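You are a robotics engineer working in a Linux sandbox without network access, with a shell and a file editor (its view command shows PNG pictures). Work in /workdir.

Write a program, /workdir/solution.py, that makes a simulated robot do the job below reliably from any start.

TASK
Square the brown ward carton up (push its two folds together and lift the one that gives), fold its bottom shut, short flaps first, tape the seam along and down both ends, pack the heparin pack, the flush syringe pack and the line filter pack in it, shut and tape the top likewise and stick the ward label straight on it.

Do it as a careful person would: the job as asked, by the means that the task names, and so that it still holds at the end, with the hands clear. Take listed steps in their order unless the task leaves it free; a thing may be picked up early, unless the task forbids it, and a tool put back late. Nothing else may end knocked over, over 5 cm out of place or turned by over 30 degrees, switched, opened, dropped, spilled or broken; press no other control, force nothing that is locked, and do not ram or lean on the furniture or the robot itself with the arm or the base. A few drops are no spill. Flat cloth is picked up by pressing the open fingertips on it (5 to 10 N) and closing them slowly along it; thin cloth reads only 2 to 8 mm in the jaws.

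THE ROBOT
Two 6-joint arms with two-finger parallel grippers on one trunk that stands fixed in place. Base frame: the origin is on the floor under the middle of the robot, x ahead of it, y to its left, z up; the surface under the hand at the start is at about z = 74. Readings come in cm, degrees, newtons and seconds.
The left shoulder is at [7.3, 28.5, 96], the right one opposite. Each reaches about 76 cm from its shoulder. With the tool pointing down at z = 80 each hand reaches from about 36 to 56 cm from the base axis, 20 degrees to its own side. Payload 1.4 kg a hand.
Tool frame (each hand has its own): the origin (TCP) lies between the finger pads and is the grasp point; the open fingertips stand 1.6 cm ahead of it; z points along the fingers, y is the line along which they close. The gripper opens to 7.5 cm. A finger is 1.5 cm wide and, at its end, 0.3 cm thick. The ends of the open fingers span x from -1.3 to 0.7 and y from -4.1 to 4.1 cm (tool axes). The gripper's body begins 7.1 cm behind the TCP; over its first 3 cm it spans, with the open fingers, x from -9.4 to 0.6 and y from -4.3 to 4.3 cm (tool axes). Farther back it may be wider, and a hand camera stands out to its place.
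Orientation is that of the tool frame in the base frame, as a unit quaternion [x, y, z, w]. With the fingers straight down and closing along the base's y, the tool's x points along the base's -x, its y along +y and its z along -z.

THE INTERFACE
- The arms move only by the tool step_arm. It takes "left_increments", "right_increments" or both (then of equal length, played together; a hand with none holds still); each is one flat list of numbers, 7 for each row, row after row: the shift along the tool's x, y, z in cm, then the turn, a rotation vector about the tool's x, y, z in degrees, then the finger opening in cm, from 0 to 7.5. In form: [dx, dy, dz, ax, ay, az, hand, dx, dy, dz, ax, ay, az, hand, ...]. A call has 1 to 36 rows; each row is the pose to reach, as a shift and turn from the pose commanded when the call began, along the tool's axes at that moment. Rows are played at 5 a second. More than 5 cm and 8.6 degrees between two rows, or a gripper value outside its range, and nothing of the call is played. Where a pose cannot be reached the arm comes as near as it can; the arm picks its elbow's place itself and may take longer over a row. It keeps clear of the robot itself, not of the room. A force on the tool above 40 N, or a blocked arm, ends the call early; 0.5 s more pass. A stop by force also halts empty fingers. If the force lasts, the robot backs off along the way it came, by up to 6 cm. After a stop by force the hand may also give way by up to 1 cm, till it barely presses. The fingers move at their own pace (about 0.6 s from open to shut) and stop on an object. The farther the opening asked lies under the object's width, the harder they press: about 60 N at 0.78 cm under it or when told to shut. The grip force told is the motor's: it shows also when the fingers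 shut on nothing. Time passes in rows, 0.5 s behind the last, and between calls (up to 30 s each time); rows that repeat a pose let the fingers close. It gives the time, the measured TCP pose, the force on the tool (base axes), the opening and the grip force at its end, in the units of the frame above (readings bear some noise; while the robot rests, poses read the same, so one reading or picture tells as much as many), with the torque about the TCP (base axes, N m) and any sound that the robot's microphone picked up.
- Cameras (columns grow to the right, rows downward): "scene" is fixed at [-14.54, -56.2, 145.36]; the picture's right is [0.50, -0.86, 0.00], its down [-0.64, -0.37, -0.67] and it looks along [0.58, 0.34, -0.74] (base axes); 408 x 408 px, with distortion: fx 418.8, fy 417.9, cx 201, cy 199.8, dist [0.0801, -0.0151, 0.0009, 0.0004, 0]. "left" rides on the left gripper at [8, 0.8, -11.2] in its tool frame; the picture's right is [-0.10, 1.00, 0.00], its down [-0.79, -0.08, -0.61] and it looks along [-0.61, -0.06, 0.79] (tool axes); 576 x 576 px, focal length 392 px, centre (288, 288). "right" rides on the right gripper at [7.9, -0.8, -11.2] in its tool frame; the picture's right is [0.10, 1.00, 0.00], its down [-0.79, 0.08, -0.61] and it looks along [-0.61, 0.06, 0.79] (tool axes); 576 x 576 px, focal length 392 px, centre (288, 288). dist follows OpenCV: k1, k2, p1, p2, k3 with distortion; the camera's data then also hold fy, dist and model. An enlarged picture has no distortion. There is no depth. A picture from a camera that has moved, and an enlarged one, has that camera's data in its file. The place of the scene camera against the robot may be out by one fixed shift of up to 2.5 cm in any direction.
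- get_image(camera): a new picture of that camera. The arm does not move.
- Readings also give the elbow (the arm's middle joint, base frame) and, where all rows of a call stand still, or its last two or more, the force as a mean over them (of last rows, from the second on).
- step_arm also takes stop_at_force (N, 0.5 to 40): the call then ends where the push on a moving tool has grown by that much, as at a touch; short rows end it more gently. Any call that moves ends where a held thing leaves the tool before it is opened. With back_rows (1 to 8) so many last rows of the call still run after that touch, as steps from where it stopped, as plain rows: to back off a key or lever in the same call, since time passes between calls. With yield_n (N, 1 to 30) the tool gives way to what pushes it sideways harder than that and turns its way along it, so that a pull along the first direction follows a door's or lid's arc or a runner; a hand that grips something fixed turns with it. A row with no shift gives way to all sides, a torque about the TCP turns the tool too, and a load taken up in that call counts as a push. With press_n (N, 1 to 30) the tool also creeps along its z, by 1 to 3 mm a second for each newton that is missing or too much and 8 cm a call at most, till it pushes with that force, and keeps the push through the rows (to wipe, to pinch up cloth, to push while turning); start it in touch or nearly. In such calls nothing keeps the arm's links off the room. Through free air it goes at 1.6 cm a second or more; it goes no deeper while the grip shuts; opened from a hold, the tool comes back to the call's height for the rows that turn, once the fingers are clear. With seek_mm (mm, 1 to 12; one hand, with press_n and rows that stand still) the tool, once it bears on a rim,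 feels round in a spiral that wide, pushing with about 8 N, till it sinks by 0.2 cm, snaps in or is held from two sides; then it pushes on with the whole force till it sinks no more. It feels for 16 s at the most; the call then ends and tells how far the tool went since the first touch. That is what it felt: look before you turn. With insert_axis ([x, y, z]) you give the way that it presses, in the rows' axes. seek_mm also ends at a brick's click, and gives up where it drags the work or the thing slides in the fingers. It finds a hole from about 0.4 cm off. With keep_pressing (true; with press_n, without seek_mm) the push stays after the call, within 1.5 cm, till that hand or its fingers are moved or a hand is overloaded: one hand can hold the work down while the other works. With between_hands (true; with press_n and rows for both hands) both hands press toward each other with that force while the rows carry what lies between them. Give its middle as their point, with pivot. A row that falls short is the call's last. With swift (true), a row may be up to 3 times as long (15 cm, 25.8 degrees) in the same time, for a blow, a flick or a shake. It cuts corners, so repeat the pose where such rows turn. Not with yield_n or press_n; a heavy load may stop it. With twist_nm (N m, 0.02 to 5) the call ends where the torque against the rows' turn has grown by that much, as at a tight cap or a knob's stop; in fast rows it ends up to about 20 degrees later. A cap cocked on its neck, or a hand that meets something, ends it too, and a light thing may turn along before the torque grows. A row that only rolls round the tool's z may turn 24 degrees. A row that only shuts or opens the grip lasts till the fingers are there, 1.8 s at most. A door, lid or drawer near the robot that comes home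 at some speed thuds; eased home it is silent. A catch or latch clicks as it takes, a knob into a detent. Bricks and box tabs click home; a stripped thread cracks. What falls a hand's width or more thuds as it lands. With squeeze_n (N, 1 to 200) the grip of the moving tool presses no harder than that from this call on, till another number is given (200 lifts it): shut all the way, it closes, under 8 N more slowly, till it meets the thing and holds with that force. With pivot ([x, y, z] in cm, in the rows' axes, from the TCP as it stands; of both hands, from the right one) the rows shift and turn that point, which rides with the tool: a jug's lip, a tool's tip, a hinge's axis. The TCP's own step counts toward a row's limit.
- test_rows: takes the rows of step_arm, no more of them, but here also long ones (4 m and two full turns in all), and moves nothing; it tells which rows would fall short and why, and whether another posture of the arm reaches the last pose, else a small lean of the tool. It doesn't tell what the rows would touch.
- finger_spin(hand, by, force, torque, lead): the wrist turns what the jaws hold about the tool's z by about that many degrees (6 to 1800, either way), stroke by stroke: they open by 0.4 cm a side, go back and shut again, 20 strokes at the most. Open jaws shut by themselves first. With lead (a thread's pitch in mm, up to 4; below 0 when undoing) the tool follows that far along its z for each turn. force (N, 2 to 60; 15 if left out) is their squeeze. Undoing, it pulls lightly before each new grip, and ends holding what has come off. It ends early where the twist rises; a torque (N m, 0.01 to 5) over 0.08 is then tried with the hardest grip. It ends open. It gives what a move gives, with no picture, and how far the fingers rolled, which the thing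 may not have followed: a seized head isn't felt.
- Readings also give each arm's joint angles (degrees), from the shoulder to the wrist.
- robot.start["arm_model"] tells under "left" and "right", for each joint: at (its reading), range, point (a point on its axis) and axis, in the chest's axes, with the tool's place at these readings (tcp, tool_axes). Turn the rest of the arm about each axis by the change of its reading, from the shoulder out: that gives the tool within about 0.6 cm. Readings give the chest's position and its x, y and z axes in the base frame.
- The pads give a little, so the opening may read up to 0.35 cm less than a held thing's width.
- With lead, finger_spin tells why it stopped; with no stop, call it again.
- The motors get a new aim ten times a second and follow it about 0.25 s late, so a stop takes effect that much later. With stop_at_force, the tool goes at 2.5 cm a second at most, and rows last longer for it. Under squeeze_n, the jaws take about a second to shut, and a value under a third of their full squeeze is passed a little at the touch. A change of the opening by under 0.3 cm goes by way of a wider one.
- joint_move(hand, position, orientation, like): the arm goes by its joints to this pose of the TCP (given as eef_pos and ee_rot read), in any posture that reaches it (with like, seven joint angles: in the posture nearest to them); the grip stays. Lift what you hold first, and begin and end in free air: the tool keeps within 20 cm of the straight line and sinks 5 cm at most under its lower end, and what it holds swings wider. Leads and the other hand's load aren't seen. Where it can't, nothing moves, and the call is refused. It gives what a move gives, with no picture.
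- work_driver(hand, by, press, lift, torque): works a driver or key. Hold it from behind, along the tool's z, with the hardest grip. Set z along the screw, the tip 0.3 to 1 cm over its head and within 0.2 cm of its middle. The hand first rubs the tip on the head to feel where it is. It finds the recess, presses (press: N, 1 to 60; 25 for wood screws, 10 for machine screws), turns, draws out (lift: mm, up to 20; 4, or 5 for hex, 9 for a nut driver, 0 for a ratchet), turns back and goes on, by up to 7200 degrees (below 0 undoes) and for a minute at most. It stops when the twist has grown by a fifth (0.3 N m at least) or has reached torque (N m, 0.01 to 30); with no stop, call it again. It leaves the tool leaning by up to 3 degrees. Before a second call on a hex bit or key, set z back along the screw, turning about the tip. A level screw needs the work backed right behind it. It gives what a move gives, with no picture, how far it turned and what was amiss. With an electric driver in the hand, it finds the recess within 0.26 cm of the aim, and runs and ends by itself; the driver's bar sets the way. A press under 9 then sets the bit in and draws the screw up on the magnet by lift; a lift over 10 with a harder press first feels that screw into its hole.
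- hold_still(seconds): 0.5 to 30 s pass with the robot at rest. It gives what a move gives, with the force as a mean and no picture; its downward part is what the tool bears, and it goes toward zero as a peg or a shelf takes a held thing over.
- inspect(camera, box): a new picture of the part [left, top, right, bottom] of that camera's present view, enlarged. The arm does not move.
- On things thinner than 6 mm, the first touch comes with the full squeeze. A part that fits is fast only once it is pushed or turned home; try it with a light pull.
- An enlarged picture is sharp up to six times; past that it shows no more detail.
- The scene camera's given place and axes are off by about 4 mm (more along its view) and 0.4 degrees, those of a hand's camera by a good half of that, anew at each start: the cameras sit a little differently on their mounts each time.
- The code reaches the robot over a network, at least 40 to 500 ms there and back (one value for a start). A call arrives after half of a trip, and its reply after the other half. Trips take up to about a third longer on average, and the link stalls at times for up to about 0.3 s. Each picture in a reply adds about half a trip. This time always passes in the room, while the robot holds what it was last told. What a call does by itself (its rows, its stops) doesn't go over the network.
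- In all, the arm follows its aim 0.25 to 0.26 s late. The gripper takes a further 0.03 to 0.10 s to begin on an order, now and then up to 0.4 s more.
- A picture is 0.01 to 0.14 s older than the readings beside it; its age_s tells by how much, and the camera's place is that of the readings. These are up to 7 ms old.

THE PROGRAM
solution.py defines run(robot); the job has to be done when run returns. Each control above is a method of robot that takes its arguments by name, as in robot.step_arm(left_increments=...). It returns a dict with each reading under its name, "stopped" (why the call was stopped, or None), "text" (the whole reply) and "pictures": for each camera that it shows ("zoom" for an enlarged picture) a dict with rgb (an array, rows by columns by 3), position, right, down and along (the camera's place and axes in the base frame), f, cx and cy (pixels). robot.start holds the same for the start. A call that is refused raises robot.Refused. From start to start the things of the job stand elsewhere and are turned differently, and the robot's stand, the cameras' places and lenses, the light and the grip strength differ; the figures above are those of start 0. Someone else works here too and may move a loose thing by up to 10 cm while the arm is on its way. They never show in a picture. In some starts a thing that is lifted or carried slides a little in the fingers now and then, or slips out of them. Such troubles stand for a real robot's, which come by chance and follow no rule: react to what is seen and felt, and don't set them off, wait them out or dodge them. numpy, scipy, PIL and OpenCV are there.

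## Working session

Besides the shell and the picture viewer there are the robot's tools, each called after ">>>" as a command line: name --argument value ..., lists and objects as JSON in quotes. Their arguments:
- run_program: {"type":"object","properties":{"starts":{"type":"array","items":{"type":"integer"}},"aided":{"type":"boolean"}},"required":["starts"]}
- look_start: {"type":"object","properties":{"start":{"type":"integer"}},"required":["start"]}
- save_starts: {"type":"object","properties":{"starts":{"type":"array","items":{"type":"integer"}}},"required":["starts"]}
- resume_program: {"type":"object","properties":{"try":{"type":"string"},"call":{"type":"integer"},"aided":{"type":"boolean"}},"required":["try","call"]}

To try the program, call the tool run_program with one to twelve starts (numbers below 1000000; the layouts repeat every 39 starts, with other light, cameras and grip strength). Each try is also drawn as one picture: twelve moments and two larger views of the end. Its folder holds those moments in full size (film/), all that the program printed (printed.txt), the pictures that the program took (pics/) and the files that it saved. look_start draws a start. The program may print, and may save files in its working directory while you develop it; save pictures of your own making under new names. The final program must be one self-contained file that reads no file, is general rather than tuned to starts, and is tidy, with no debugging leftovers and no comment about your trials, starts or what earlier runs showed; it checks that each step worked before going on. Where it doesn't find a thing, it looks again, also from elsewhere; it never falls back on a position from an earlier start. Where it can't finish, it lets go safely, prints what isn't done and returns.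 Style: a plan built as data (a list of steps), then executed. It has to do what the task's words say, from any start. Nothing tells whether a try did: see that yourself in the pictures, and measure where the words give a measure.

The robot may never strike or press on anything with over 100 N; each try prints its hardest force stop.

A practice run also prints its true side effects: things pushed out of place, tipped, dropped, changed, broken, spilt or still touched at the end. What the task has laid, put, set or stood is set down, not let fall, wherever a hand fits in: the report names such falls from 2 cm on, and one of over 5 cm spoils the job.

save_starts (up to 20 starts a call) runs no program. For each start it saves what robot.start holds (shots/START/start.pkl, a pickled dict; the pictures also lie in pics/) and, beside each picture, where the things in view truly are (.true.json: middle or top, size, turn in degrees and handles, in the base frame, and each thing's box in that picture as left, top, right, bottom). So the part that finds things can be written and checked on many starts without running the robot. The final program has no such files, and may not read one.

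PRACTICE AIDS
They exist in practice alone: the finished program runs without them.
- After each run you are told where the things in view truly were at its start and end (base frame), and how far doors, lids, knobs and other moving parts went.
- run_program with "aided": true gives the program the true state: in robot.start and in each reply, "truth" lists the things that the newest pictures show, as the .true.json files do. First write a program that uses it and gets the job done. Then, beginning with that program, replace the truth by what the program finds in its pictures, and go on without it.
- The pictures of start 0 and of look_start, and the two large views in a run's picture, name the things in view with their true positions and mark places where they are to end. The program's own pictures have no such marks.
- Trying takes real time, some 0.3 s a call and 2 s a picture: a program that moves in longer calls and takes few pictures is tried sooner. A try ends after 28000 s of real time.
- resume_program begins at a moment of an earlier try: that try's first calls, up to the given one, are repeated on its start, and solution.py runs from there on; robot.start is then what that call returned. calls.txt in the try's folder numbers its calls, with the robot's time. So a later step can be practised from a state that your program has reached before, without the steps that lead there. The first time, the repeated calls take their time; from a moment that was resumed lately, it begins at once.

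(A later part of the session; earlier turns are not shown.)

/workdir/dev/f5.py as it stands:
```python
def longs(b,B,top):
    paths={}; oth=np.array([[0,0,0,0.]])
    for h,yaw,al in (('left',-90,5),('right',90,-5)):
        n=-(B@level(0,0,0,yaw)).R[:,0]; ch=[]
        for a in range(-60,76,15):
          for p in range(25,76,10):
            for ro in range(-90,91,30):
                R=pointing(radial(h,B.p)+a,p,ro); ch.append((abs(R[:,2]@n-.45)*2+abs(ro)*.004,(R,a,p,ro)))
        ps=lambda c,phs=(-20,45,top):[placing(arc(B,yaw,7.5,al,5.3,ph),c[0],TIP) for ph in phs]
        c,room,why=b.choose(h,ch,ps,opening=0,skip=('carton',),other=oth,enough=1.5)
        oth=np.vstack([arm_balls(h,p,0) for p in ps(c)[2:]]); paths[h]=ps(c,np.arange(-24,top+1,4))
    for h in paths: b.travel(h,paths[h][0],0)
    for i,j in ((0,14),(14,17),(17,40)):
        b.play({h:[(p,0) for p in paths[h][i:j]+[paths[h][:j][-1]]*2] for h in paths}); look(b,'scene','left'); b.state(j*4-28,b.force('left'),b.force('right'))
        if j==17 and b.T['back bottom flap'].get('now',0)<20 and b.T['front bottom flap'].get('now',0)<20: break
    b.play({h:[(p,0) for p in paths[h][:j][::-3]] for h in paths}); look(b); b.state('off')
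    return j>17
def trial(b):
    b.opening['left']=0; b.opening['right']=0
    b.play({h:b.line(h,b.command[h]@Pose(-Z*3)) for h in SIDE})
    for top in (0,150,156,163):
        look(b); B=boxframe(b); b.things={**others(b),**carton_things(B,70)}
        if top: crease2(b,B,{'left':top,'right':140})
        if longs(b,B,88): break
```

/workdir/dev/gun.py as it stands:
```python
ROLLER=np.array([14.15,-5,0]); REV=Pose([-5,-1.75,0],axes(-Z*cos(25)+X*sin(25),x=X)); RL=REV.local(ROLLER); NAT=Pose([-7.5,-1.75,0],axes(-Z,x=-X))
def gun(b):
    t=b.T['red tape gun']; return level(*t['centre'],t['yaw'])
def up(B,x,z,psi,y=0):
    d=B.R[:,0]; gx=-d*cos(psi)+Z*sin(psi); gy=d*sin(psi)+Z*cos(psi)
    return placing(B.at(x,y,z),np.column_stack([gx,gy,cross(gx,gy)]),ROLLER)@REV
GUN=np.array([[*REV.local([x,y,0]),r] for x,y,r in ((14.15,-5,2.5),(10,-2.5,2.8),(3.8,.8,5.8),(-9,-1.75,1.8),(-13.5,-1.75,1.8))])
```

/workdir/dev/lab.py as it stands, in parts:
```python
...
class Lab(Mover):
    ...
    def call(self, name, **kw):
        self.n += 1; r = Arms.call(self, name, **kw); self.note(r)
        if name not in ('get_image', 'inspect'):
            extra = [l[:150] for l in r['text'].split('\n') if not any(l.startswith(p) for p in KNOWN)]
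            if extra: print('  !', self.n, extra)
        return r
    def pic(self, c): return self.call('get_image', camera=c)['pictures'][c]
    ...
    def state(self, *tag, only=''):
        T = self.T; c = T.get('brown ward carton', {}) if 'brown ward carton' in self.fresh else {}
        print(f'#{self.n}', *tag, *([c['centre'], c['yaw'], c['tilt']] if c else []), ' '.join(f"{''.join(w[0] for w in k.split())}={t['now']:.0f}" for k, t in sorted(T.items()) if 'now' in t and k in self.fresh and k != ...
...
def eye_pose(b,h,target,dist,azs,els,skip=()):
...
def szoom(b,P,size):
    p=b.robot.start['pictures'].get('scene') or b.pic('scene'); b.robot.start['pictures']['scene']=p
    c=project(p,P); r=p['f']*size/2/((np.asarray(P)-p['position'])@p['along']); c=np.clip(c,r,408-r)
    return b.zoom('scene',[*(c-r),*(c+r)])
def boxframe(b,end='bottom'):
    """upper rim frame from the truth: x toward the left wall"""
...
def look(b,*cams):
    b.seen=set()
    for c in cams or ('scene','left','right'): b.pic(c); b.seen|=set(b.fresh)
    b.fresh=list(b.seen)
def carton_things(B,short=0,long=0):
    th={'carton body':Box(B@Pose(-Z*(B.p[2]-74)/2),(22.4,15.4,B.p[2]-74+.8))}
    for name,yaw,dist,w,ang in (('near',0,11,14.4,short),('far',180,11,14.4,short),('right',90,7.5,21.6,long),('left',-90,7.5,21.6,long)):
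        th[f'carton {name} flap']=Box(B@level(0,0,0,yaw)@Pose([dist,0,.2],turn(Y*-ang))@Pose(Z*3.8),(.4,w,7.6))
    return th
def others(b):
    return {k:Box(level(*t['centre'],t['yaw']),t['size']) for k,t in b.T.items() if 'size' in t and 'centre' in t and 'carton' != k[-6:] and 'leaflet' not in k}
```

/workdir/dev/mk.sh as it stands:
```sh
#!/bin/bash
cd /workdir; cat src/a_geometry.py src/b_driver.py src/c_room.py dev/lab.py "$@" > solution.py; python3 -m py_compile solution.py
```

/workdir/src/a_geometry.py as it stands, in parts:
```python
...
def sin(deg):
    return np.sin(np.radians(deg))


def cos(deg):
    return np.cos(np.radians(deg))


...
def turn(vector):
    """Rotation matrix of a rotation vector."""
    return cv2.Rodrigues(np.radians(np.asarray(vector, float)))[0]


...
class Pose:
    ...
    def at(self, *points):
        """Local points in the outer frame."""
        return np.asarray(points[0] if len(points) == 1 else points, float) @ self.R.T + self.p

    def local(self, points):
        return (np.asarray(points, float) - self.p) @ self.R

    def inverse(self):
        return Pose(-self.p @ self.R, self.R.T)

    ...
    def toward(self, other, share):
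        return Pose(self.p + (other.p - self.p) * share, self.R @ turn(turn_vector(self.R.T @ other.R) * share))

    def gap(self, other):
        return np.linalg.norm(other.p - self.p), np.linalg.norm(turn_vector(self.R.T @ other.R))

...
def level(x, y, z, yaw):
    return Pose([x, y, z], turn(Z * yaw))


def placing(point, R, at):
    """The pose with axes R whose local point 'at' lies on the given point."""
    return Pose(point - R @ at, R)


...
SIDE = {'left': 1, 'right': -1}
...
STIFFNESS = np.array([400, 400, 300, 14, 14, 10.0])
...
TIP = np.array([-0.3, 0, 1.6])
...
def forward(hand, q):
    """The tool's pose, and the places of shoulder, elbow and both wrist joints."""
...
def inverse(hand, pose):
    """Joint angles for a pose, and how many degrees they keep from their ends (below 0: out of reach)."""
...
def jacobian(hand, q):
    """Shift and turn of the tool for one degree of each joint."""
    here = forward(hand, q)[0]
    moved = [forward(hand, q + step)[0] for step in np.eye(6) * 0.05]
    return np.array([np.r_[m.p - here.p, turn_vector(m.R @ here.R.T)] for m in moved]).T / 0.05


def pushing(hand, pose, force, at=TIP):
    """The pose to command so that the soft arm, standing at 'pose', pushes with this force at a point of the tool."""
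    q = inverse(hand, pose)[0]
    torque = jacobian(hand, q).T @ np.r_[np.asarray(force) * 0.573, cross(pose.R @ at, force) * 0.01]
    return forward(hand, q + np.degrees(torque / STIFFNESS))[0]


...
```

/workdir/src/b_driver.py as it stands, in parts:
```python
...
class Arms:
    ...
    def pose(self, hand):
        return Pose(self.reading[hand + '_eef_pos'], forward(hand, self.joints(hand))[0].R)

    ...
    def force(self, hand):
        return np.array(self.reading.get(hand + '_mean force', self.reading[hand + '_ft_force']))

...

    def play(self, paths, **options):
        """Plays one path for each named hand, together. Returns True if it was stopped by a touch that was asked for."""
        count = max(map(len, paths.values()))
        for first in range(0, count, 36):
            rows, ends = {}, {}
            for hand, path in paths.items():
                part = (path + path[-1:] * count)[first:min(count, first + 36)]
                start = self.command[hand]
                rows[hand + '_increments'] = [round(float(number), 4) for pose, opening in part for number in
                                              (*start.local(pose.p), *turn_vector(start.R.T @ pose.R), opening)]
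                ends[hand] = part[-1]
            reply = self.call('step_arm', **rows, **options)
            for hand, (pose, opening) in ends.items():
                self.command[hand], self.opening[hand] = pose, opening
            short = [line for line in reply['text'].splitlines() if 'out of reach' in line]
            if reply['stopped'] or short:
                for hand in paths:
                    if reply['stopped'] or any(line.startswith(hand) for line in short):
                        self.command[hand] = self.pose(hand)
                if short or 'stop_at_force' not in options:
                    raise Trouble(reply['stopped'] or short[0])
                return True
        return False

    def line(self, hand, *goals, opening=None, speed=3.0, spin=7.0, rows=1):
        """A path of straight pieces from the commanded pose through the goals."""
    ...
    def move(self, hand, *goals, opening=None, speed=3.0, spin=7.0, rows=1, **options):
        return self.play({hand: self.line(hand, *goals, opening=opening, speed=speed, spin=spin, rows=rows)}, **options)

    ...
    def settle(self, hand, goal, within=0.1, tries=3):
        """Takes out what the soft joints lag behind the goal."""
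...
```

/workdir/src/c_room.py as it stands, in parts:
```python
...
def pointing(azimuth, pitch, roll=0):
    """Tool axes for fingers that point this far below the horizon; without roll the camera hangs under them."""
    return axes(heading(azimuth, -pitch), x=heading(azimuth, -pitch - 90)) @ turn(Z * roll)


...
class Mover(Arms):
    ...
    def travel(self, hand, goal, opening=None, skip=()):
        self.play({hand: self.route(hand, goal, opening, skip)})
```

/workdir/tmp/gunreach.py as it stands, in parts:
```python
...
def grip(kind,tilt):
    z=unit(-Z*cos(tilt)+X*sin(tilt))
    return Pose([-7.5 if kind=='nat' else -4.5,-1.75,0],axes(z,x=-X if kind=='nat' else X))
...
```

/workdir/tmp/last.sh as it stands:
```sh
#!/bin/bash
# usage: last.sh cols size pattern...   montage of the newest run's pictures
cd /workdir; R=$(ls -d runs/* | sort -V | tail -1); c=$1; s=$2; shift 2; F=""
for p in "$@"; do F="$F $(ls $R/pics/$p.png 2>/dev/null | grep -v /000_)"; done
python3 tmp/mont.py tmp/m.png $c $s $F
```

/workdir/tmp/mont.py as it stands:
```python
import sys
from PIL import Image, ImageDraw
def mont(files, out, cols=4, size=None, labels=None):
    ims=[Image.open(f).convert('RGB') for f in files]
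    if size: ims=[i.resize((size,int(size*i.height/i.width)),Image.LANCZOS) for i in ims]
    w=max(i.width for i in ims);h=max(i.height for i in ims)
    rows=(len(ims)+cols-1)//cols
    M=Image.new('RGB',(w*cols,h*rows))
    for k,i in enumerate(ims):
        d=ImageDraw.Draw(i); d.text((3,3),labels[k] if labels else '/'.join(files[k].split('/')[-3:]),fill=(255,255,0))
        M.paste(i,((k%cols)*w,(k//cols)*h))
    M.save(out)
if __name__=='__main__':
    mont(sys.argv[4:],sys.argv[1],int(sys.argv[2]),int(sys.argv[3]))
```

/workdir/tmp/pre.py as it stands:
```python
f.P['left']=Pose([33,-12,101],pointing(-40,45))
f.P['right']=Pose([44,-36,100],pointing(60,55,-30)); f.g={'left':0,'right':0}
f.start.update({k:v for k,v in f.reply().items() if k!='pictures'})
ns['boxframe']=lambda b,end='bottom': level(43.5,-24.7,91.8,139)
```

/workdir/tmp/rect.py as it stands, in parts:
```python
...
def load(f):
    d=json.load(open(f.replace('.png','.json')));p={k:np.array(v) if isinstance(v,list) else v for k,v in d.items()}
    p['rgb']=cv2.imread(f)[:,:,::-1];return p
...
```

View /workdir/tmp/m.png

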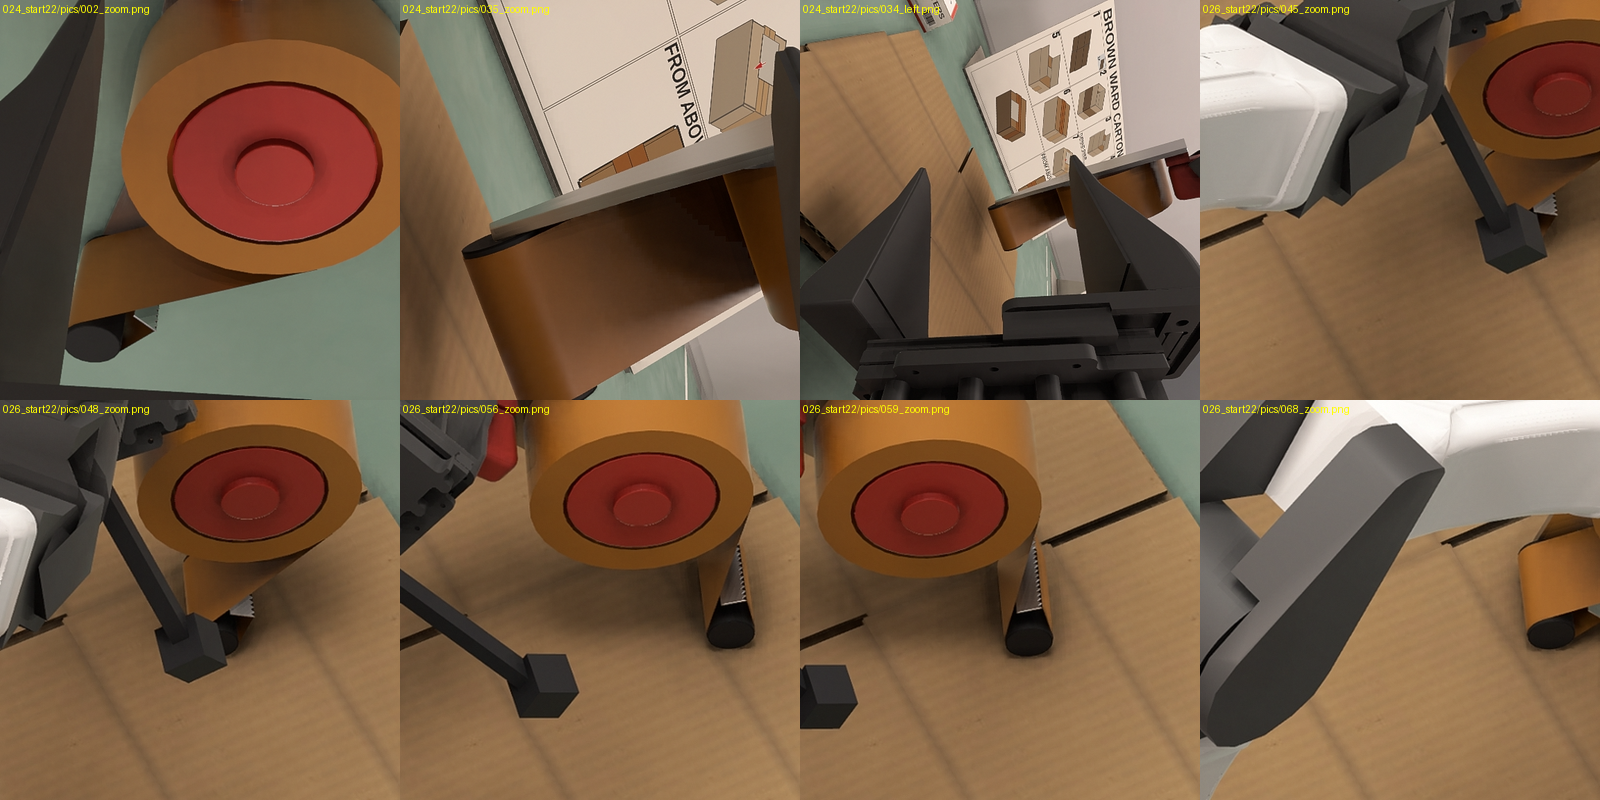

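```bash
cd /workdir; tmp/last.sh 3 440 '17[56]_*' '188_*' '19[78]_*' '20[2]_*'
```

```text
(no output)
```

View /workdir/tmp/m.png

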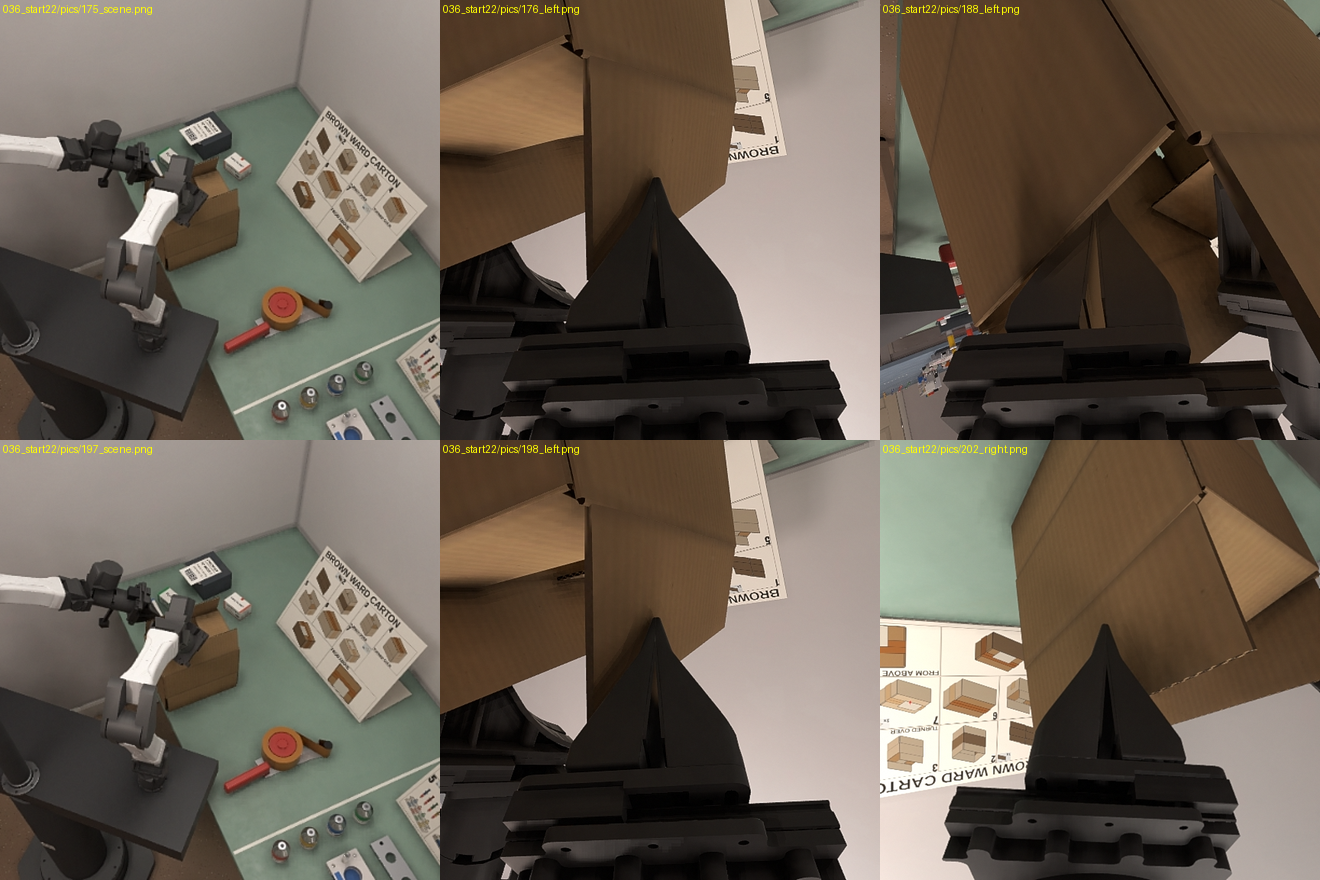

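```bash
cd /workdir; python3 - <<'E'
s=open('dev/f5.py').read()
s=s[:s.index('def trial')].replace("((0,14),(14,17),(17,40))","((0,11),(11,14),(14,17),(17,22),(22,40))").replace("look(b,'scene','left'); b.state(j*4","look(b,'right','left'); b.state(j*4").replace("        if j==17 and b.T['back bottom flap'].get('now',0)<20 and b.T['front bottom flap'].get('now',0)<20: break\n","").replace("return j>17","")
open('dev/fold3.py','w').write(s)
E
cat > dev/f6.py <<'E'
def trial(b):
    b.opening['left']=4; b.opening['right']=0
    look(b); B=boxframe(b); b.things={**others(b),**carton_things(B,0)}
    longs(b,B,100)
E
dev/mk.sh dev/fold.py dev/fold3.py dev/f6.py; sed -n 84,93p runs/032_start22/calls.txt
```

```text
84 162.3 s step_arm
85 163.5 s step_arm
86 164.8 s step_arm
87 166.2 s step_arm
88 167.8 s step_arm
89 168.1 s get_image
90 168.6 s get_image
91 169.1 s get_image
92 175.7 s step_arm
93 180.2 s step_arm
```

>>> resume_program --try "032_start22" --call 88 --aided true

```text
start 22: the program ran to its end; ended at 198 s after 24 calls; force stops 0; side effects: wc box back bottom is still touched; picture: runs/037_start22/film.png
truly, at the start (base frame, cm): brown ward carton middle [51.3, -27.7, 74.2], turned -133.0 degrees; heparin pack middle [60.4, -4.8, 76.1], turned -135.0 degrees; brown ward carton inside top [47.9, -24.5, 81.8], turned -133.0 degrees; flush syringe pack middle [67.6, -9.9, 75.8], turned -116.0 degrees; line filter pack middle [73.7, -28.7, 76.0], turned 63.0 degrees; ward label middle [79.2, -13.8, 81.5], turned -128.0 degrees; brown ward carton back bottom flap middle [34.4, -32.4, 75.1], turned to 0.0 degrees (shut 90.0, open 0.0); brown ward carton back wall middle [41.1, -38.7, 75.1], turned to 178.0 degrees (shut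 90.0, open 0.0); brown ward carton front bottom flap middle [44.6, -21.5, 74.2], turned to 0.0 degrees (shut 90.0, open 0.0); brown ward carton left bottom flap middle [47.3, -19.2, 74.8], turned to 0.0 degrees (shut 90.0, open 0.0); red tape gun middle [26.2, -54.9, 76.9], turned -41.0 degrees; brown ward carton back top flap middle [47.7, -44.9, 75.1], turned to 0.0 degrees (shut 90.0, open 0.0); brown ward carton left wall middle [53.7, -25.2, 74.8], turned to 2.0 degrees (shut 90.0, open 0.0); brown ward carton front top flap middle [58.0, -34.0, 74.2], turned to 0.0 degrees (shut 90.0, open 0.0); brown ward carton left top flap middle [60.1, -31.1, 74.8], turned to 0.0 degrees (shut 90.0, open 0.0)
truly, at the end (base frame, cm): brown ward carton middle [41.8, -23.2, 87.3], turned -51.0 degrees; brown ward carton inside top [47.8, -18.3, 91.8], turned -51.0 degrees; flush syringe pack middle [67.6, -9.9, 75.8], turned -116.0 degrees; line filter pack middle [73.7, -28.7, 76.0], turned 63.0 degrees; ward label middle [79.2, -13.8, 81.5], turned -128.0 degrees; brown ward carton back bottom flap middle [53.1, -15.6, 95.6], turned to 30.1 degrees (shut 90.0, open 0.0); brown ward carton left bottom flap middle [40.7, -9.4, 95.7], turned to -11.9 degrees (shut 90.0, open 0.0); brown ward carton front bottom flap middle [42.0, -23.0, 96.4], turned to 1.4 degrees (shut 90.0, open 0.0); brown ward carton left wall middle [41.0, -10.2, 87.1], turned to 84.9 degrees (shut 90.0, open 0.0); brown ward carton back wall middle [54.4, -14.5, 86.9], turned to 95.1 degrees (shut 90.0, open 0.0); brown ward carton right bottom flap middle [55.4, -27.5, 95.8], turned to -1.5 degrees (shut 90.0, open 0.0); brown ward carton right wall middle [55.2, -27.5, 87.1], turned to 84.9 degrees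 (shut 90.0, open 0.0); brown ward carton front top flap middle [41.5, -23.4, 78.1], turned to -1.2 degrees (shut 90.0, open 0.0); red tape gun middle [26.2, -54.9, 76.9], turned -41.0 degrees; label feeder middle [81.2, -15.4, 77.7], turned -128.0 degrees
truly, parts that move: brown ward carton back bottom flap turns from 90 (shut) to 0 (open) degrees: 0 at the start, 0 to 59.5 on the way, 30.1 at the end; brown ward carton back wall turns from 90 (shut) to 0 (open) degrees: 178 at the start, 86.7 to 178 on the way, 95.1 at the end; brown ward carton front bottom flap turns from 90 (shut) to 0 (open) degrees: 0 at the start, 0 to 12 on the way, 1.4 at the end; brown ward carton left bottom flap turns from 90 (shut) to 0 (open) degrees: 0 at the start, -27.9 to 0 on the way, -11.9 at the end; brown ward carton back top flap turns from 90 (shut) to 0 (open) degrees: 0 at the start, -0.3 to 6.9 on the way, 1.6 at the end; brown ward carton left wall turns from 90 (shut) to 0 (open) degrees: 2 at the start, 2 to 93.3 on the way, 84.9 at the end; brown ward carton front top flap turns from 90 (shut) to 0 (open) degrees: 0 at the start, -4.9 to 13.8 on the way, -1.2 at the end; brown ward carton left top flap turns from 90 (shut) to 0 (open) degrees: 0 at the start, -2 to 0 on the way, -1.3 at the end
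#8 16 [3.68 0.63 1.04] [-2.66 -2.48  0.61] [37.5, -29.2, 86.9] -49.0 90 bbf=6 fbf=4 lbf=-12 ltf=-1 lw=86 rw=86
#11 28 [5.91 1.64 1.94] [-5.58 -3.72  2.08] [37.8, -29.2, 86.9] -49.0 90 bbf=11 fbf=8 lbf=-12 ltf=-1 lw=86 rw=86
#14 40 [5.36 4.18 2.9 ] [-7.52 -4.75  4.58] [38.2, -29.2, 86.9] -49.0 90 bbf=19 btf=1 fbf=10 ftf=-1 lbf=-12 ltf=-1 lw=86 rw=86
#17 60 [6.12 4.09 4.52] [-7.59 -5.96  7.99] [39.3, -28.8, 86.9] -49.0 90 bbf=44 btf=7 fbf=12 ftf=-5 lbf=-14 ltf=-1 lw=85 rbf=-1 rw=85
#20 132 [-0.13  0.03  6.98] [-0.81 -0.91  1.1 ] [42.1, -25.4, 86.9] -43.0 90 bbf=60 btf=5 fbf=2 ftf=-2 lbf=-17 ltf=-1 lw=84 rbf=-5 rw=84
#24 off [41.8, -23.2, 87.3] -51.0 91 bbf=30 fbf=1 ftf=-1 lbf=-12 lw=85 rbf=-2 rtf=1 rw=85
```

```bash
cd /workdir; cat > dev/twist.py <<'E'
def flapframe(B,side,ph):
    """x along the hinge toward the near end, z toward the tip"""
    return B@Pose([0,7.5*side,.4],turn(X*ph*side))
def wrench(h,pose,F,M):
    q=inverse(h,pose)[0]; t=jacobian(h,q).T@np.r_[np.asarray(F)*.573,np.asarray(M)]
    return forward(h,q+np.degrees(t/STIFFNESS))[0]
def twist(b,B,side,top=72,press=9):
    G=Pose([8.6,0,5.2],pointing(180,15)); P=lambda ph:flapframe(B,side,ph)@G
    now=b.T[('front' if side>0 else 'back')+' bottom flap'].get('now',0)
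    b.travel('left',P(now)@Pose(-Z*6),3,skip=('carton',)); b.settle('left',P(now)@Pose(-Z*6),.15,1); b.move('left',b.command['left']@Pose(Z*6),speed=1.5)
    print(b.grip('left',0))
    def cmd(ph):
        arm=(P(ph).p-flapframe(B,side,0).p)@B.R[:,1]*-side
        return wrench('left',P(ph),-Z*press,B.R[:,0]*side*max(0,min(.45,ph*.04)-press*arm*.01))
    for i,j in ((0,12),(12,28),(28,48),(48,top)):
        b.play({'left':[(cmd(ph),0) for ph in np.arange(i,j+1,4)]}); look(b,'scene','right'); b.state(j,b.force('left'),b.reading['left_ft_torque'])
    b.play({'left':[(cmd(top).toward(P(38),k/8),0) for k in range(1,9)]}); b.grip('left',2); b.move('left',b.command['left']+B.R[:,0]*7); look(b); b.state('off')
def shut(b,B,press=20):
    R=pointing(B.yaw+180,45)
    def hold(ph,r=5.6): return pushing('left',placing(B.at(6.5,0,.4+r*cos(ph)+.3*sin(ph)),R,TIP),-Z*press*np.clip((ph-35)/35,0,1)),min(7.5,2*(7.5-r*sin(ph)+.3*cos(ph)))
    b.travel('left',hold(30)[0]+Z*2,7.5,skip=('carton',)); b.move('left',hold(30)[0])
    b.play({'left':[hold(ph) for ph in range(30,71,4)]}); look(b,'scene','left'); b.state('half',b.force('left'))
    b.play({'left':[hold(ph) for ph in range(74,91,4)]}); look(b,'scene','left'); b.state('shut',b.force('left'),B.local(b.pose('left').at(TIP)))
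E
cat > dev/f7.py <<'E'
def trial(b):
    b.opening['left']=0; b.opening['right']=0
    b.play({h:b.line(h,b.command[h]@Pose(-Z*3)) for h in SIDE})
    look(b); B=boxframe(b); b.things={**others(b),**carton_things(B,80)}
    b.travel('right',eye_pose(b,'right',B.p,36,(60,75,90),(30,40)))
    twist(b,B,-1); B=boxframe(b); twist(b,B,1); B=boxframe(b); shut(b,B)
    b.move('left',b.command['left']+Z*8); look(b); b.state('off')
E
dev/mk.sh dev/twist.py dev/f7.py;PRE="$(cat tmp/pre.py)" python3 dev/dry.py 22 v | cut -c1-150 | grep -v '^#\|red tape'
```

```text
0.0
0.0
call 9: l row -0.8
call 30: l row -0.3 59 calls
```

>>> resume_program --try "035_start22" --call 129 --aided true

```text
start 22: the program crashed; ended at 300 s after 10 calls; force stops 0; side effects: wc box back bottom is still touched; picture: runs/038_start22/film.png
truly, at the start (base frame, cm): brown ward carton middle [51.3, -27.7, 74.2], turned -133.0 degrees; heparin pack middle [60.4, -4.8, 76.1], turned -135.0 degrees; brown ward carton inside top [47.9, -24.5, 81.8], turned -133.0 degrees; flush syringe pack middle [67.6, -9.9, 75.8], turned -116.0 degrees; line filter pack middle [73.7, -28.7, 76.0], turned 63.0 degrees; ward label middle [79.2, -13.8, 81.5], turned -128.0 degrees; brown ward carton back bottom flap middle [34.4, -32.4, 75.1], turned to 0.0 degrees (shut 90.0, open 0.0); brown ward carton back wall middle [41.1, -38.7, 75.1], turned to 178.0 degrees (shut 90.0, open 0.0); brown ward carton front bottom flap middle [44.6, -21.5, 74.2], turned to 0.0 degrees (shut 90.0, open 0.0); brown ward carton left bottom flap middle [47.3, -19.2, 74.8], turned to 0.0 degrees (shut 90.0, open 0.0); red tape gun middle [26.2, -54.9, 76.9], turned -41.0 degrees; brown ward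 carton back top flap middle [47.7, -44.9, 75.1], turned to 0.0 degrees (shut 90.0, open 0.0); brown ward carton left wall middle [53.7, -25.2, 74.8], turned to 2.0 degrees (shut 90.0, open 0.0); brown ward carton front top flap middle [58.0, -34.0, 74.2], turned to 0.0 degrees (shut 90.0, open 0.0); brown ward carton left top flap middle [60.1, -31.1, 74.8], turned to 0.0 degrees (shut 90.0, open 0.0)
truly, at the end (base frame, cm): brown ward carton middle [37.6, -30.1, 86.9], turned -44.0 degrees; heparin pack middle [60.4, -4.8, 76.1], turned -135.0 degrees; brown ward carton inside top [42.9, -24.5, 91.6], turned -44.0 degrees; flush syringe pack middle [67.6, -9.9, 75.8], turned -116.0 degrees; line filter pack middle [73.7, -28.7, 76.0], turned 63.0 degrees; ward label middle [79.2, -13.8, 81.5], turned -128.0 degrees; brown ward carton back bottom flap middle [48.6, -19.4, 96.0], turned to 0.4 degrees (shut 90.0, open 0.0); brown ward carton left bottom flap middle [37.6, -19.7, 92.6], turned to 78.4 degrees (shut 90.0, open 0.0); brown ward carton left wall middle [35.0, -17.0, 86.9], turned to 87.7 degrees (shut 90.0, open 0.0); brown ward carton front bottom flap middle [37.5, -30.2, 96.0], turned to -1.3 degrees (shut 90.0, open 0.0); brown ward carton back wall middle [48.6, -19.4, 86.9], turned to 92.3 degrees (shut 90.0, open 0.0); brown ward carton right bottom flap middle [48.5, -29.7, 92.1], turned to 85.8 degrees (shut 90.0, open 0.0); brown ward carton left top flap middle [34.9, -16.9, 78.2], turned to -1.2 degrees (shut 90.0, open 0.0); brown ward carton right wall middle [51.2, -32.4, 86.9], turned to 87.7 degrees (shut 90.0, open 0.0); brown ward carton front top flap middle [37.6, -30.1, 77.8], turned to 0.2 degrees (shut 90.0, open 0.0); brown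 ward carton right top flap middle [51.2, -32.4, 78.2], turned to 0.6 degrees (shut 90.0, open 0.0)
truly, parts that move: brown ward carton back bottom flap turns from 90 (shut) to 0 (open) degrees: 0 at the start, -1.3 to 0.4 on the way, 0.4 at the end; brown ward carton back wall turns from 90 (shut) to 0 (open) degrees: 178 at the start, 92.3 to 178 on the way, 92.3 at the end; brown ward carton front bottom flap turns from 90 (shut) to 0 (open) degrees: 0 at the start, -1.3 to 0 on the way, -1.3 at the end; brown ward carton left bottom flap turns from 90 (shut) to 0 (open) degrees: 0 at the start, 0 to 78.5 on the way, 78.4 at the end; brown ward carton back top flap turns from 90 (shut) to 0 (open) degrees: 0 at the start, 0 to 1.4 on the way, 1.3 at the end; brown ward carton left wall turns from 90 (shut) to 0 (open) degrees: 2 at the start, 2 to 87.7 on the way, 87.7 at the end; brown ward carton front top flap turns from 90 (shut) to 0 (open) degrees: 0 at the start, 0 to 0.2 on the way, 0.2 at the end; brown ward carton left top flap turns from 90 (shut) to 0 (open) degrees: 0 at the start, -1.2 to 0 on the way, -1.2 at the end
0.25
Traceback (most recent call last):
  File "solution.py", line 439, in run
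    try: trial(b)
         ~~~~~^^^
  File "solution.py", line 518, in trial
    twist(b,B,-1); B=boxframe(b); twist(b,B,1); B=boxframe(b); shut(b,B)
    ~~~~~^^^^^^^^
  File "solution.py", line 505, in twist
    b.play({'left':[(cmd(ph),0) for ph in np.arange(i,j+1,4)]}); look(b,'scene','right'); b.state(j,b.force('left'),b.reading['left_ft_torque'])
    ~~~~~~^^^^^^^^^^^^^^^^^^^^^^^^^^^^^^^^^^^^^^^^^^^^^^^^^^^^^
  File "solution.py", line 241, in play
    reply = self.call('step_arm', **rows, **options)
  File "solution.py", line 411, in call
    self.n += 1; r = Arms.call(self, name, **kw); self.note(r)
                     ~~~~~~~~~^^^^^^^^^^^^^^^^^^
  File "solution.py", line 225, in call
    reply = getattr(self.robot, name)(**arguments)
Refused: row 1 steps farther than a row can; nothing moved
```

```bash
cd /workdir; python3 - <<'E'
s=open('src/b_driver.py').read()
s=s.replace('''        count = max(map(len, paths.values()))
        for first in range(0, count, 36):
            rows, ends = {}, {}
            for hand, path in paths.items():
                part = (path + path[-1:] * count)[first:min(count, first + 36)]
''','''        paths = self.refined(paths)
        for first in range(0, max(map(len, paths.values())), 36):
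            rows, ends = {}, {}
            for hand, path in paths.items():
                part = path[first:first + 36]
''')
s=s.replace('''    def play(self, paths, **options):''','''    def refined(self, paths):
        """The paths at equal length, in steps that one row can take."""
        fine, last = {hand: [] for hand in paths}, dict(self.command)
        for k in range(max(map(len, paths.values()))):
            step = {hand: path[min(k, len(path) - 1)] for hand, path in paths.items()}
            count = 1 + int(max((np.array(last[hand].gap(pose)) / (4.8, 8.3)).max() for hand, (pose, _) in step.items()))
            for hand, (pose, opening) in step.items():
                fine[hand] += [(last[hand].toward(pose, (n + 1) / count), opening) for n in range(count)]
                last[hand] = pose
        return fine

    def play(self, paths, **options):''')
open('src/b_driver.py','w').write(s)
E
dev/mk.sh dev/twist.py dev/f7.py;PRE="$(cat tmp/pre.py)" python3 dev/dry.py 22 v | cut -c1-150 | grep -v '^#\|red tape'
```

```text
0.0
0.0
dry run clean 59 calls
```

>>> resume_program --try "035_start22" --call 129 --aided true

```text
start 22: the program ran to its end; ended at 353 s after 58 calls; force stops 0; side effects: wc box left bottom is still touched; picture: runs/039_start22/film.png
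truly, at the start (base frame, cm): brown ward carton middle [51.3, -27.7, 74.2], turned -133.0 degrees; heparin pack middle [60.4, -4.8, 76.1], turned -135.0 degrees; brown ward carton inside top [47.9, -24.5, 81.8], turned -133.0 degrees; flush syringe pack middle [67.6, -9.9, 75.8], turned -116.0 degrees; line filter pack middle [73.7, -28.7, 76.0], turned 63.0 degrees; ward label middle [79.2, -13.8, 81.5], turned -128.0 degrees; brown ward carton back bottom flap middle [34.4, -32.4, 75.1], turned to 0.0 degrees (shut 90.0, open 0.0); brown ward carton back wall middle [41.1, -38.7, 75.1], turned to 178.0 degrees (shut 90.0, open 0.0); brown ward carton front bottom flap middle [44.6, -21.5, 74.2], turned to 0.0 degrees (shut 90.0, open 0.0); brown ward carton left bottom flap middle [47.3, -19.2, 74.8], turned to 0.0 degrees (shut 90.0, open 0.0); red tape gun middle [26.2, -54.9, 76.9], turned -41.0 degrees; brown ward carton back top flap middle [47.7, -44.9, 75.1], turned to 0.0 degrees (shut 90.0, open 0.0); brown ward carton left wall middle [53.7, -25.2, 74.8], turned to 2.0 degrees (shut 90.0, open 0.0); brown ward carton front top flap middle [58.0, -34.0, 74.2], turned to 0.0 degrees (shut 90.0, open 0.0); brown ward carton left top flap middle [60.1, -31.1, 74.8], turned to 0.0 degrees (shut 90.0, open 0.0)
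truly, at the end (base frame, cm): brown ward carton middle [37.5, -22.9, 86.9], turned -54.0 degrees; heparin pack middle [60.4, -4.8, 76.1], turned -135.0 degrees; brown ward carton inside top [43.7, -18.5, 91.6], turned -54.0 degrees; flush syringe pack middle [67.6, -9.9, 75.8], turned -116.0 degrees; line filter pack middle [73.7, -28.7, 76.0], turned 63.0 degrees; ward label middle [79.2, -13.8, 81.5], turned -128.0 degrees; brown ward carton left bottom flap middle [39.4, -12.5, 91.1], turned to 100.2 degrees (shut 90.0, open 0.0); brown ward carton front bottom flap middle [38.9, -21.9, 95.6], turned to 26.7 degrees (shut 90.0, open 0.0); brown ward carton left wall middle [37.3, -9.4, 86.9], turned to 89.2 degrees (shut 90.0, open 0.0); brown ward carton back bottom flap middle [48.5, -15.3, 95.5], turned to 30.2 degrees (shut 90.0, open 0.0); brown ward carton right bottom flap middle [48.1, -24.5, 92.1], turned to 85.7 degrees (shut 90.0, open 0.0); brown ward carton back wall middle [50.1, -14.1, 86.9], turned to 90.8 degrees (shut 90.0, open 0.0); brown ward carton front top flap middle [37.4, -23.0, 77.8], turned to -0.7 degrees (shut 90.0, open 0.0); brown ward carton right wall middle [50.3, -27.6, 86.9], turned to 89.2 degrees (shut 90.0, open 0.0); brown ward carton right top flap middle [50.2, -27.6, 78.2], turned to 0.5 degrees (shut 90.0, open 0.0); red tape gun middle [26.2, -54.9, 76.9], turned -41.0 degrees
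truly, parts that move: brown ward carton back bottom flap turns from 90 (shut) to 0 (open) degrees: 0 at the start, -1.3 to 72.8 on the way, 30.2 at the end; brown ward carton back wall turns from 90 (shut) to 0 (open) degrees: 178 at the start, 90 to 178 on the way, 90.8 at the end; brown ward carton front bottom flap turns from 90 (shut) to 0 (open) degrees: 0 at the start, -1.4 to 69.4 on the way, 26.7 at the end; brown ward carton left bottom flap turns from 90 (shut) to 0 (open) degrees: 0 at the start, 0 to 116.1 on the way, 100.2 at the end; brown ward carton back top flap turns from 90 (shut) to 0 (open) degrees: 0 at the start, 0 to 1.8 on the way, 1.5 at the end; brown ward carton left wall turns from 90 (shut) to 0 (open) degrees: 2 at the start, 2 to 90 on the way, 89.2 at the end; brown ward carton front top flap turns from 90 (shut) to 0 (open) degrees: 0 at the start, -2.6 to 5.8 on the way, -0.7 at the end; brown ward carton left top flap turns from 90 (shut) to 0 (open) degrees: 0 at the start, -1.2 to 0 on the way, -1.2 at the end
0.25
#12 12 [-1.1  2.3  5.8] [-0.73, -0.41, -0.08] [37.5, -30.1, 86.9] -44.0 90 bbf=13 btf=1 fbf=-1 lbf=78 ltf=-1 lw=88 rbf=86 rtf=1 rw=88
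#15 28 [ 0.2  1.2 11.7] [-0.3, 1.02, -0.08] [37.0, -30.7, 86.9] -45.0 90 bbf=25 fbf=-1 ftf=5 lbf=79 ltf=-1 lw=88 rbf=87 rw=88
#18 48 [-0.4  0.1  6.9] [-0.22, -0.1, -0.07] [37.1, -30.4, 86.9] -45.0 90 bbf=49 fbf=-1 ftf=2 lbf=85 ltf=-1 lw=87 rbf=89 rw=87
#21 72 [ 0.8 -2.6  6.2] [-0.19, -0.18, 0.07] [37.1, -30.4, 86.9] -45.0 90 bbf=73 fbf=-1 ftf=1 lbf=88 ltf=-1 lw=87 rbf=89 rw=87
#27 off [37.3, -30.3, 86.9] -44.0 90 bbf=37 fbf=-1 ftf=1 lbf=82 ltf=-1 lw=87 rbf=88 rw=87
0.27
#34 12 [ 1.1 -1.5  8.2] [0.22, -0.13, -0.09] [37.4, -30.0, 86.9] -46.0 90 bbf=32 fbf=10 ftf=1 lbf=82 ltf=-1 lw=88 rbf=87 rw=88
#37 28 [ 1.3 -2.3  7.6] [0.18, -0.26, -0.13] [37.2, -30.0, 87.0] -47.0 90 bbf=27 fbf=24 ftf=1 lbf=84 ltf=-1 lw=90 rbf=86 rw=90
#40 48 [-0.3 -1.5  5.8] [-0.12, -0.32, 0.0] [37.2, -29.8, 87.1] -47.0 90 bbf=28 fbf=45 ftf=1 lbf=86 ltf=-1 lw=90 rbf=86 rw=90
#43 72 [ 0.6 -1.   8. ] [-0.13, -0.09, 0.09] [37.3, -29.7, 87.1] -46.0 90 bbf=28 fbf=69 ftf=1 lbf=89 ltf=-1 lw=89 rbf=88 rw=89
#49 off [37.2, -30.0, 86.9] -46.0 90 bbf=28 fbf=35 ftf=2 lbf=87 ltf=-1 lw=89 rbf=86 rw=89
#54 half [-0.3 -1.9 10.4] [38.3, -25.1, 87.6] -54.0 89 bbf=30 btf=2 fbf=37 ftf=-2 lbf=116 lw=89 rbf=86 rw=89
#57 shut [-3.7  5.2 26.4] [10.51  0.28 -1.41] [38.5, -24.9, 87.6] -53.0 89 bbf=30 btf=2 fbf=33 ftf=-3 lbf=111 lw=89 rbf=86 rw=89
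TROUBLE 58 stopped in row 3 (left hand): the held thing left the tool; the commanded pose is now the measured one
```

```bash
cd /workdir; python3 - <<'E'
s=open('dev/twist.py').read()
s=s.replace("G=Pose([8.6,0,5.2],pointing(180,15))","G=Pose([9.3,0,5.8],pointing(180,15))")
s=s.replace("for i,j in ((0,12),(12,28),(28,48),(48,top)):","for i,j in ((now,top),):").replace("P(38)","P(42)").replace("ph*.04","(ph-now)*.012")
open('dev/twist.py','w').write(s)
E
cat >> dev/gun.py <<'E'
def fetch(b,B):
    G=level(26.2,-54.9,76.9,-41)
    b.things.pop('red tape gun',0)
    b.travel('right',G@NAT+Z*14,5.5); b.move('right',G@NAT+Z*.3,speed=2); b.settle('right',G@NAT)
    b.grip('right',0); b.move('right',b.command['right']+Z*4,speed=1.5)
    G2=level(33,-52,77.1,28)
    b.move('right',G2@NAT+Z*4); b.move('right',G2@NAT,speed=1); b.grip('right',5.5); b.move('right',b.command['right']+Z*12)
    G=G2-Z*.2
    b.travel('right',G@REV+Z*10,4.5); b.move('right',G@REV,speed=2); b.settle('right',G@REV)
    b.grip('right',0); b.move('right',b.command['right']+Z*10,speed=1.5); b.load['right']=GUN
    b.travel('right',up(B,-15,2,-80)); look(b); b.state('ready',gun(b).p,(b.pose('right')@REV.inverse()).p)
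E
cat > dev/f8.py <<'E'
def trial(b):
    b.opening['left']=2
    look(b); B=boxframe(b); b.things={**others(b),**carton_things(B,80,30)}
    twist(b,B,-1,83); B=boxframe(b); twist(b,B,1,83); B=boxframe(b); shut(b,B)
    B=boxframe(b); print(B.p,B.yaw); b.things={**others(b),**carton_things(B,90,90)}
    fetch(b,B)
E
dev/mk.sh dev/twist.py dev/gun.py dev/f8.py;PRE="$(cat tmp/pre.py)" python3 dev/dry.py 22 v | cut -c1-150 | grep -v '^#\|red tape'; sed -n 173,179p runs/039_start22/calls.txt
```

```text
0.0
0.0
[ 43.5 -24.7  91.8] 139.0
173 337.3 s step_arm
174 339.1 s step_arm
175 340.5 s step_arm
176 340.8 s get_image
177 341.2 s get_image
178 341.7 s get_image
179 344.1 s step_arm
```

>>> resume_program --try "039_start22" --call 175 --aided true

```text
start 22: the program ran to its end; ended at 430 s after 56 calls; force stops 0; side effects: wc box back bottom is still touched; wc box front bottom is still touched; wc gun is still touched; picture: runs/040_start22/film.png
truly, at the start (base frame, cm): brown ward carton middle [51.3, -27.7, 74.2], turned -133.0 degrees; heparin pack middle [60.4, -4.8, 76.1], turned -135.0 degrees; brown ward carton inside top [47.9, -24.5, 81.8], turned -133.0 degrees; flush syringe pack middle [67.6, -9.9, 75.8], turned -116.0 degrees; line filter pack middle [73.7, -28.7, 76.0], turned 63.0 degrees; ward label middle [79.2, -13.8, 81.5], turned -128.0 degrees; brown ward carton back bottom flap middle [34.4, -32.4, 75.1], turned to 0.0 degrees (shut 90.0, open 0.0); brown ward carton back wall middle [41.1, -38.7, 75.1], turned to 178.0 degrees (shut 90.0, open 0.0); brown ward carton front bottom flap middle [44.6, -21.5, 74.2], turned to 0.0 degrees (shut 90.0, open 0.0); brown ward carton left bottom flap middle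 [47.3, -19.2, 74.8], turned to 0.0 degrees (shut 90.0, open 0.0); red tape gun middle [26.2, -54.9, 76.9], turned -41.0 degrees; brown ward carton back top flap middle [47.7, -44.9, 75.1], turned to 0.0 degrees (shut 90.0, open 0.0); brown ward carton left wall middle [53.7, -25.2, 74.8], turned to 2.0 degrees (shut 90.0, open 0.0); brown ward carton front top flap middle [58.0, -34.0, 74.2], turned to 0.0 degrees (shut 90.0, open 0.0); brown ward carton left top flap middle [60.1, -31.1, 74.8], turned to 0.0 degrees (shut 90.0, open 0.0)
truly, at the end (base frame, cm): brown ward carton middle [36.9, -29.8, 86.9], turned -49.0 degrees; heparin pack middle [60.4, -4.8, 76.1], turned -135.0 degrees; brown ward carton inside top [42.8, -24.8, 91.6], turned -49.0 degrees; flush syringe pack middle [67.6, -9.9, 75.8], turned -116.0 degrees; ward label middle [79.2, -13.8, 81.5], turned -128.0 degrees; brown ward carton left bottom flap middle [38.0, -19.3, 91.8], turned to 90.0 degrees (shut 90.0, open 0.0); brown ward carton left wall middle [35.6, -16.4, 86.9], turned to 88.7 degrees (shut 90.0, open 0.0); red tape gun middle [53.0, -38.2, 107.0], turned -80.0 degrees; brown ward carton front bottom flap middle [39.8, -27.3, 92.2], turned to 90.3 degrees (shut 90.0, open 0.0); brown ward carton back bottom flap middle [45.9, -22.5, 92.2], turned to 90.3 degrees (shut 90.0, open 0.0); brown ward carton back wall middle [48.8, -20.0, 86.9], turned to 91.3 degrees (shut 90.0, open 0.0); brown ward carton right bottom flap middle [47.7, -30.4, 91.8], turned to 90.0 degrees (shut 90.0, open 0.0); brown ward carton front top flap middle [37.0, -29.7, 77.8], turned to 1.1 degrees (shut 90.0, open 0.0); brown ward carton right wall middle [50.2, -33.4, 86.9], turned to 88.7 degrees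 (shut 90.0, open 0.0); carton leaflet middle [67.0, -64.3, 87.3], turned -129.0 degrees
truly, parts that move: brown ward carton back bottom flap turns from 90 (shut) to 0 (open) degrees: 0 at the start, -1.3 to 90.3 on the way, 90.3 at the end; brown ward carton back wall turns from 90 (shut) to 0 (open) degrees: 178 at the start, 90 to 178 on the way, 91.3 at the end; brown ward carton front bottom flap turns from 90 (shut) to 0 (open) degrees: 0 at the start, -1.4 to 90.3 on the way, 90.3 at the end; brown ward carton left bottom flap turns from 90 (shut) to 0 (open) degrees: 0 at the start, 0 to 90 on the way, 90 at the end; brown ward carton back top flap turns from 90 (shut) to 0 (open) degrees: 0 at the start, 0 to 2.5 on the way, 1 at the end; brown ward carton left wall turns from 90 (shut) to 0 (open) degrees: 2 at the start, 2 to 90 on the way, 88.7 at the end; brown ward carton front top flap turns from 90 (shut) to 0 (open) degrees: 0 at the start, 0 to 5.8 on the way, 1.1 at the end; brown ward carton left top flap turns from 90 (shut) to 0 (open) degrees: 0 at the start, -1.2 to 0 on the way, -1.1 at the end
0.25
#10 83 [0.1 1.5 5.1] [-0.18, -0.3, -0.1] [37.1, -29.8, 86.9] -47.0 90 bbf=82 fbf=35 ftf=1 lbf=89 ltf=-1 lw=89 rbf=89 rw=89
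#16 off [37.1, -29.7, 86.9] -47.0 90 bbf=43 fbf=35 ftf=1 lbf=87 ltf=-1 lw=89 rbf=88 rw=89
0.27
#23 83 [ 0.  -0.5  7.8] [-0.13, 0.09, 0.06] [36.9, -29.6, 87.1] -48.0 90 bbf=43 fbf=81 lbf=89 ltf=-1 lw=89 rbf=89 rw=89
#29 off [36.9, -29.9, 86.9] -49.0 90 bbf=43 fbf=41 ftf=1 lbf=88 ltf=-1 lw=89 rbf=88 rw=89
#34 half [ 1.6 -2.1 13.8] [36.9, -29.6, 87.0] -49.0 90 bbf=90 fbf=90 ftf=1 lbf=90 ltf=-1 lw=89 rbf=90 rw=89
#37 shut [-3.8  4.3 22.7] [ 8.31 -0.04 -0.13] [37.0, -29.6, 86.9] -49.0 90 bbf=90 fbf=90 lbf=90 ltf=-1 lw=89 rbf=90 rw=89
[ 42.95 -24.77  91.8 ] 130.05457035874545
#56 ready [ 53.  -38.2 107. ] [ 53.28 -37.91 107.33] [36.9, -29.8, 86.9] -49.0 90 bbf=90 fbf=90 ftf=1 lbf=90 lw=89 rbf=90 rw=89
```

```bash
cd /workdir; cat >> dev/gun.py <<'E'
def seam(s,depth=0):
    """roller centre (x,z), and the surface normal, s cm from the far top edge"""
    r=1.2-depth; L=22.4; q=1.9; T=.58
    if s<0: return -11.2-r,T+s,(-1,0)
    if s<q: a=90*s/q; return -11.2-r*cos(a),T+r*sin(a),(-cos(a),sin(a))
    s-=q
    if s<L: return -11.2+s,T+r,(0,1)
    s-=L
    if s<q: a=90*s/q; return 11.2+r*sin(a),T+r*cos(a),(sin(a),cos(a))
    return 11.2+r,T-(s-q),(1,0)
def rollpose(B,s,psi,F,depth=0):
    x,z,n=seam(s,depth); return pushing('right',up(B,x,z,psi),-F*(B.R@[n[0],0,n[1]]),RL)
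def gs(b,B,tag):
    look(b,'scene'); t=b.T['red tape gun']; c=b.T['brown ward carton']
    print('#',b.n,tag,B.local(b.pose('right').at(RL)),B.local(t['centre']),t['yaw'],t['tilt'],B.R.T@b.force('right'),c['centre'],c['yaw'],[k for k in b.fresh if 'tape' in k and 'gun' not in k])
E
cat > dev/t1.py <<'E'
def trial(b):
    b.opening['left']=3.8; b.opening['right']=0
    B=level(42.95,-24.77,91.8,131)
    b.move('right',up(B,-15,-5,-90),speed=1.5); gs(b,B,'near')
    b.move('right',rollpose(B,-5.5,-90,0),speed=.6); gs(b,B,'touch')
    b.move('right',rollpose(B,-5.5,-90,6),rows=5); b.call('hold_still',seconds=1); gs(b,B,'press')
    b.play({'right':[(rollpose(B,s,-90,6),0) for s in np.arange(-5.5,-.4,.5)]}); gs(b,B,'up')
    b.play({'right':[(rollpose(B,s,-90+s*4,6),0) for s in np.arange(0,5.1,.25)]}); gs(b,B,'corner')
    b.play({'right':[(rollpose(B,s,-70,6),0) for s in np.arange(5,12.1,.5)]}); gs(b,B,'top'); szoom(b,B.at(-5,0,2),26); b.pic('left')
    b.move('right',b.command['right']+Z*4,speed=.6); gs(b,B,'lift'); szoom(b,B.at(-5,0,2),26); b.pic('left')
E
dev/mk.sh dev/gun.py dev/t1.py; tail -5 runs/040_start22/calls.txt
```

```text
227 420.9 s step_arm
228 428.6 s step_arm
229 428.9 s get_image
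230 429.3 s get_image
231 429.7 s get_image
```

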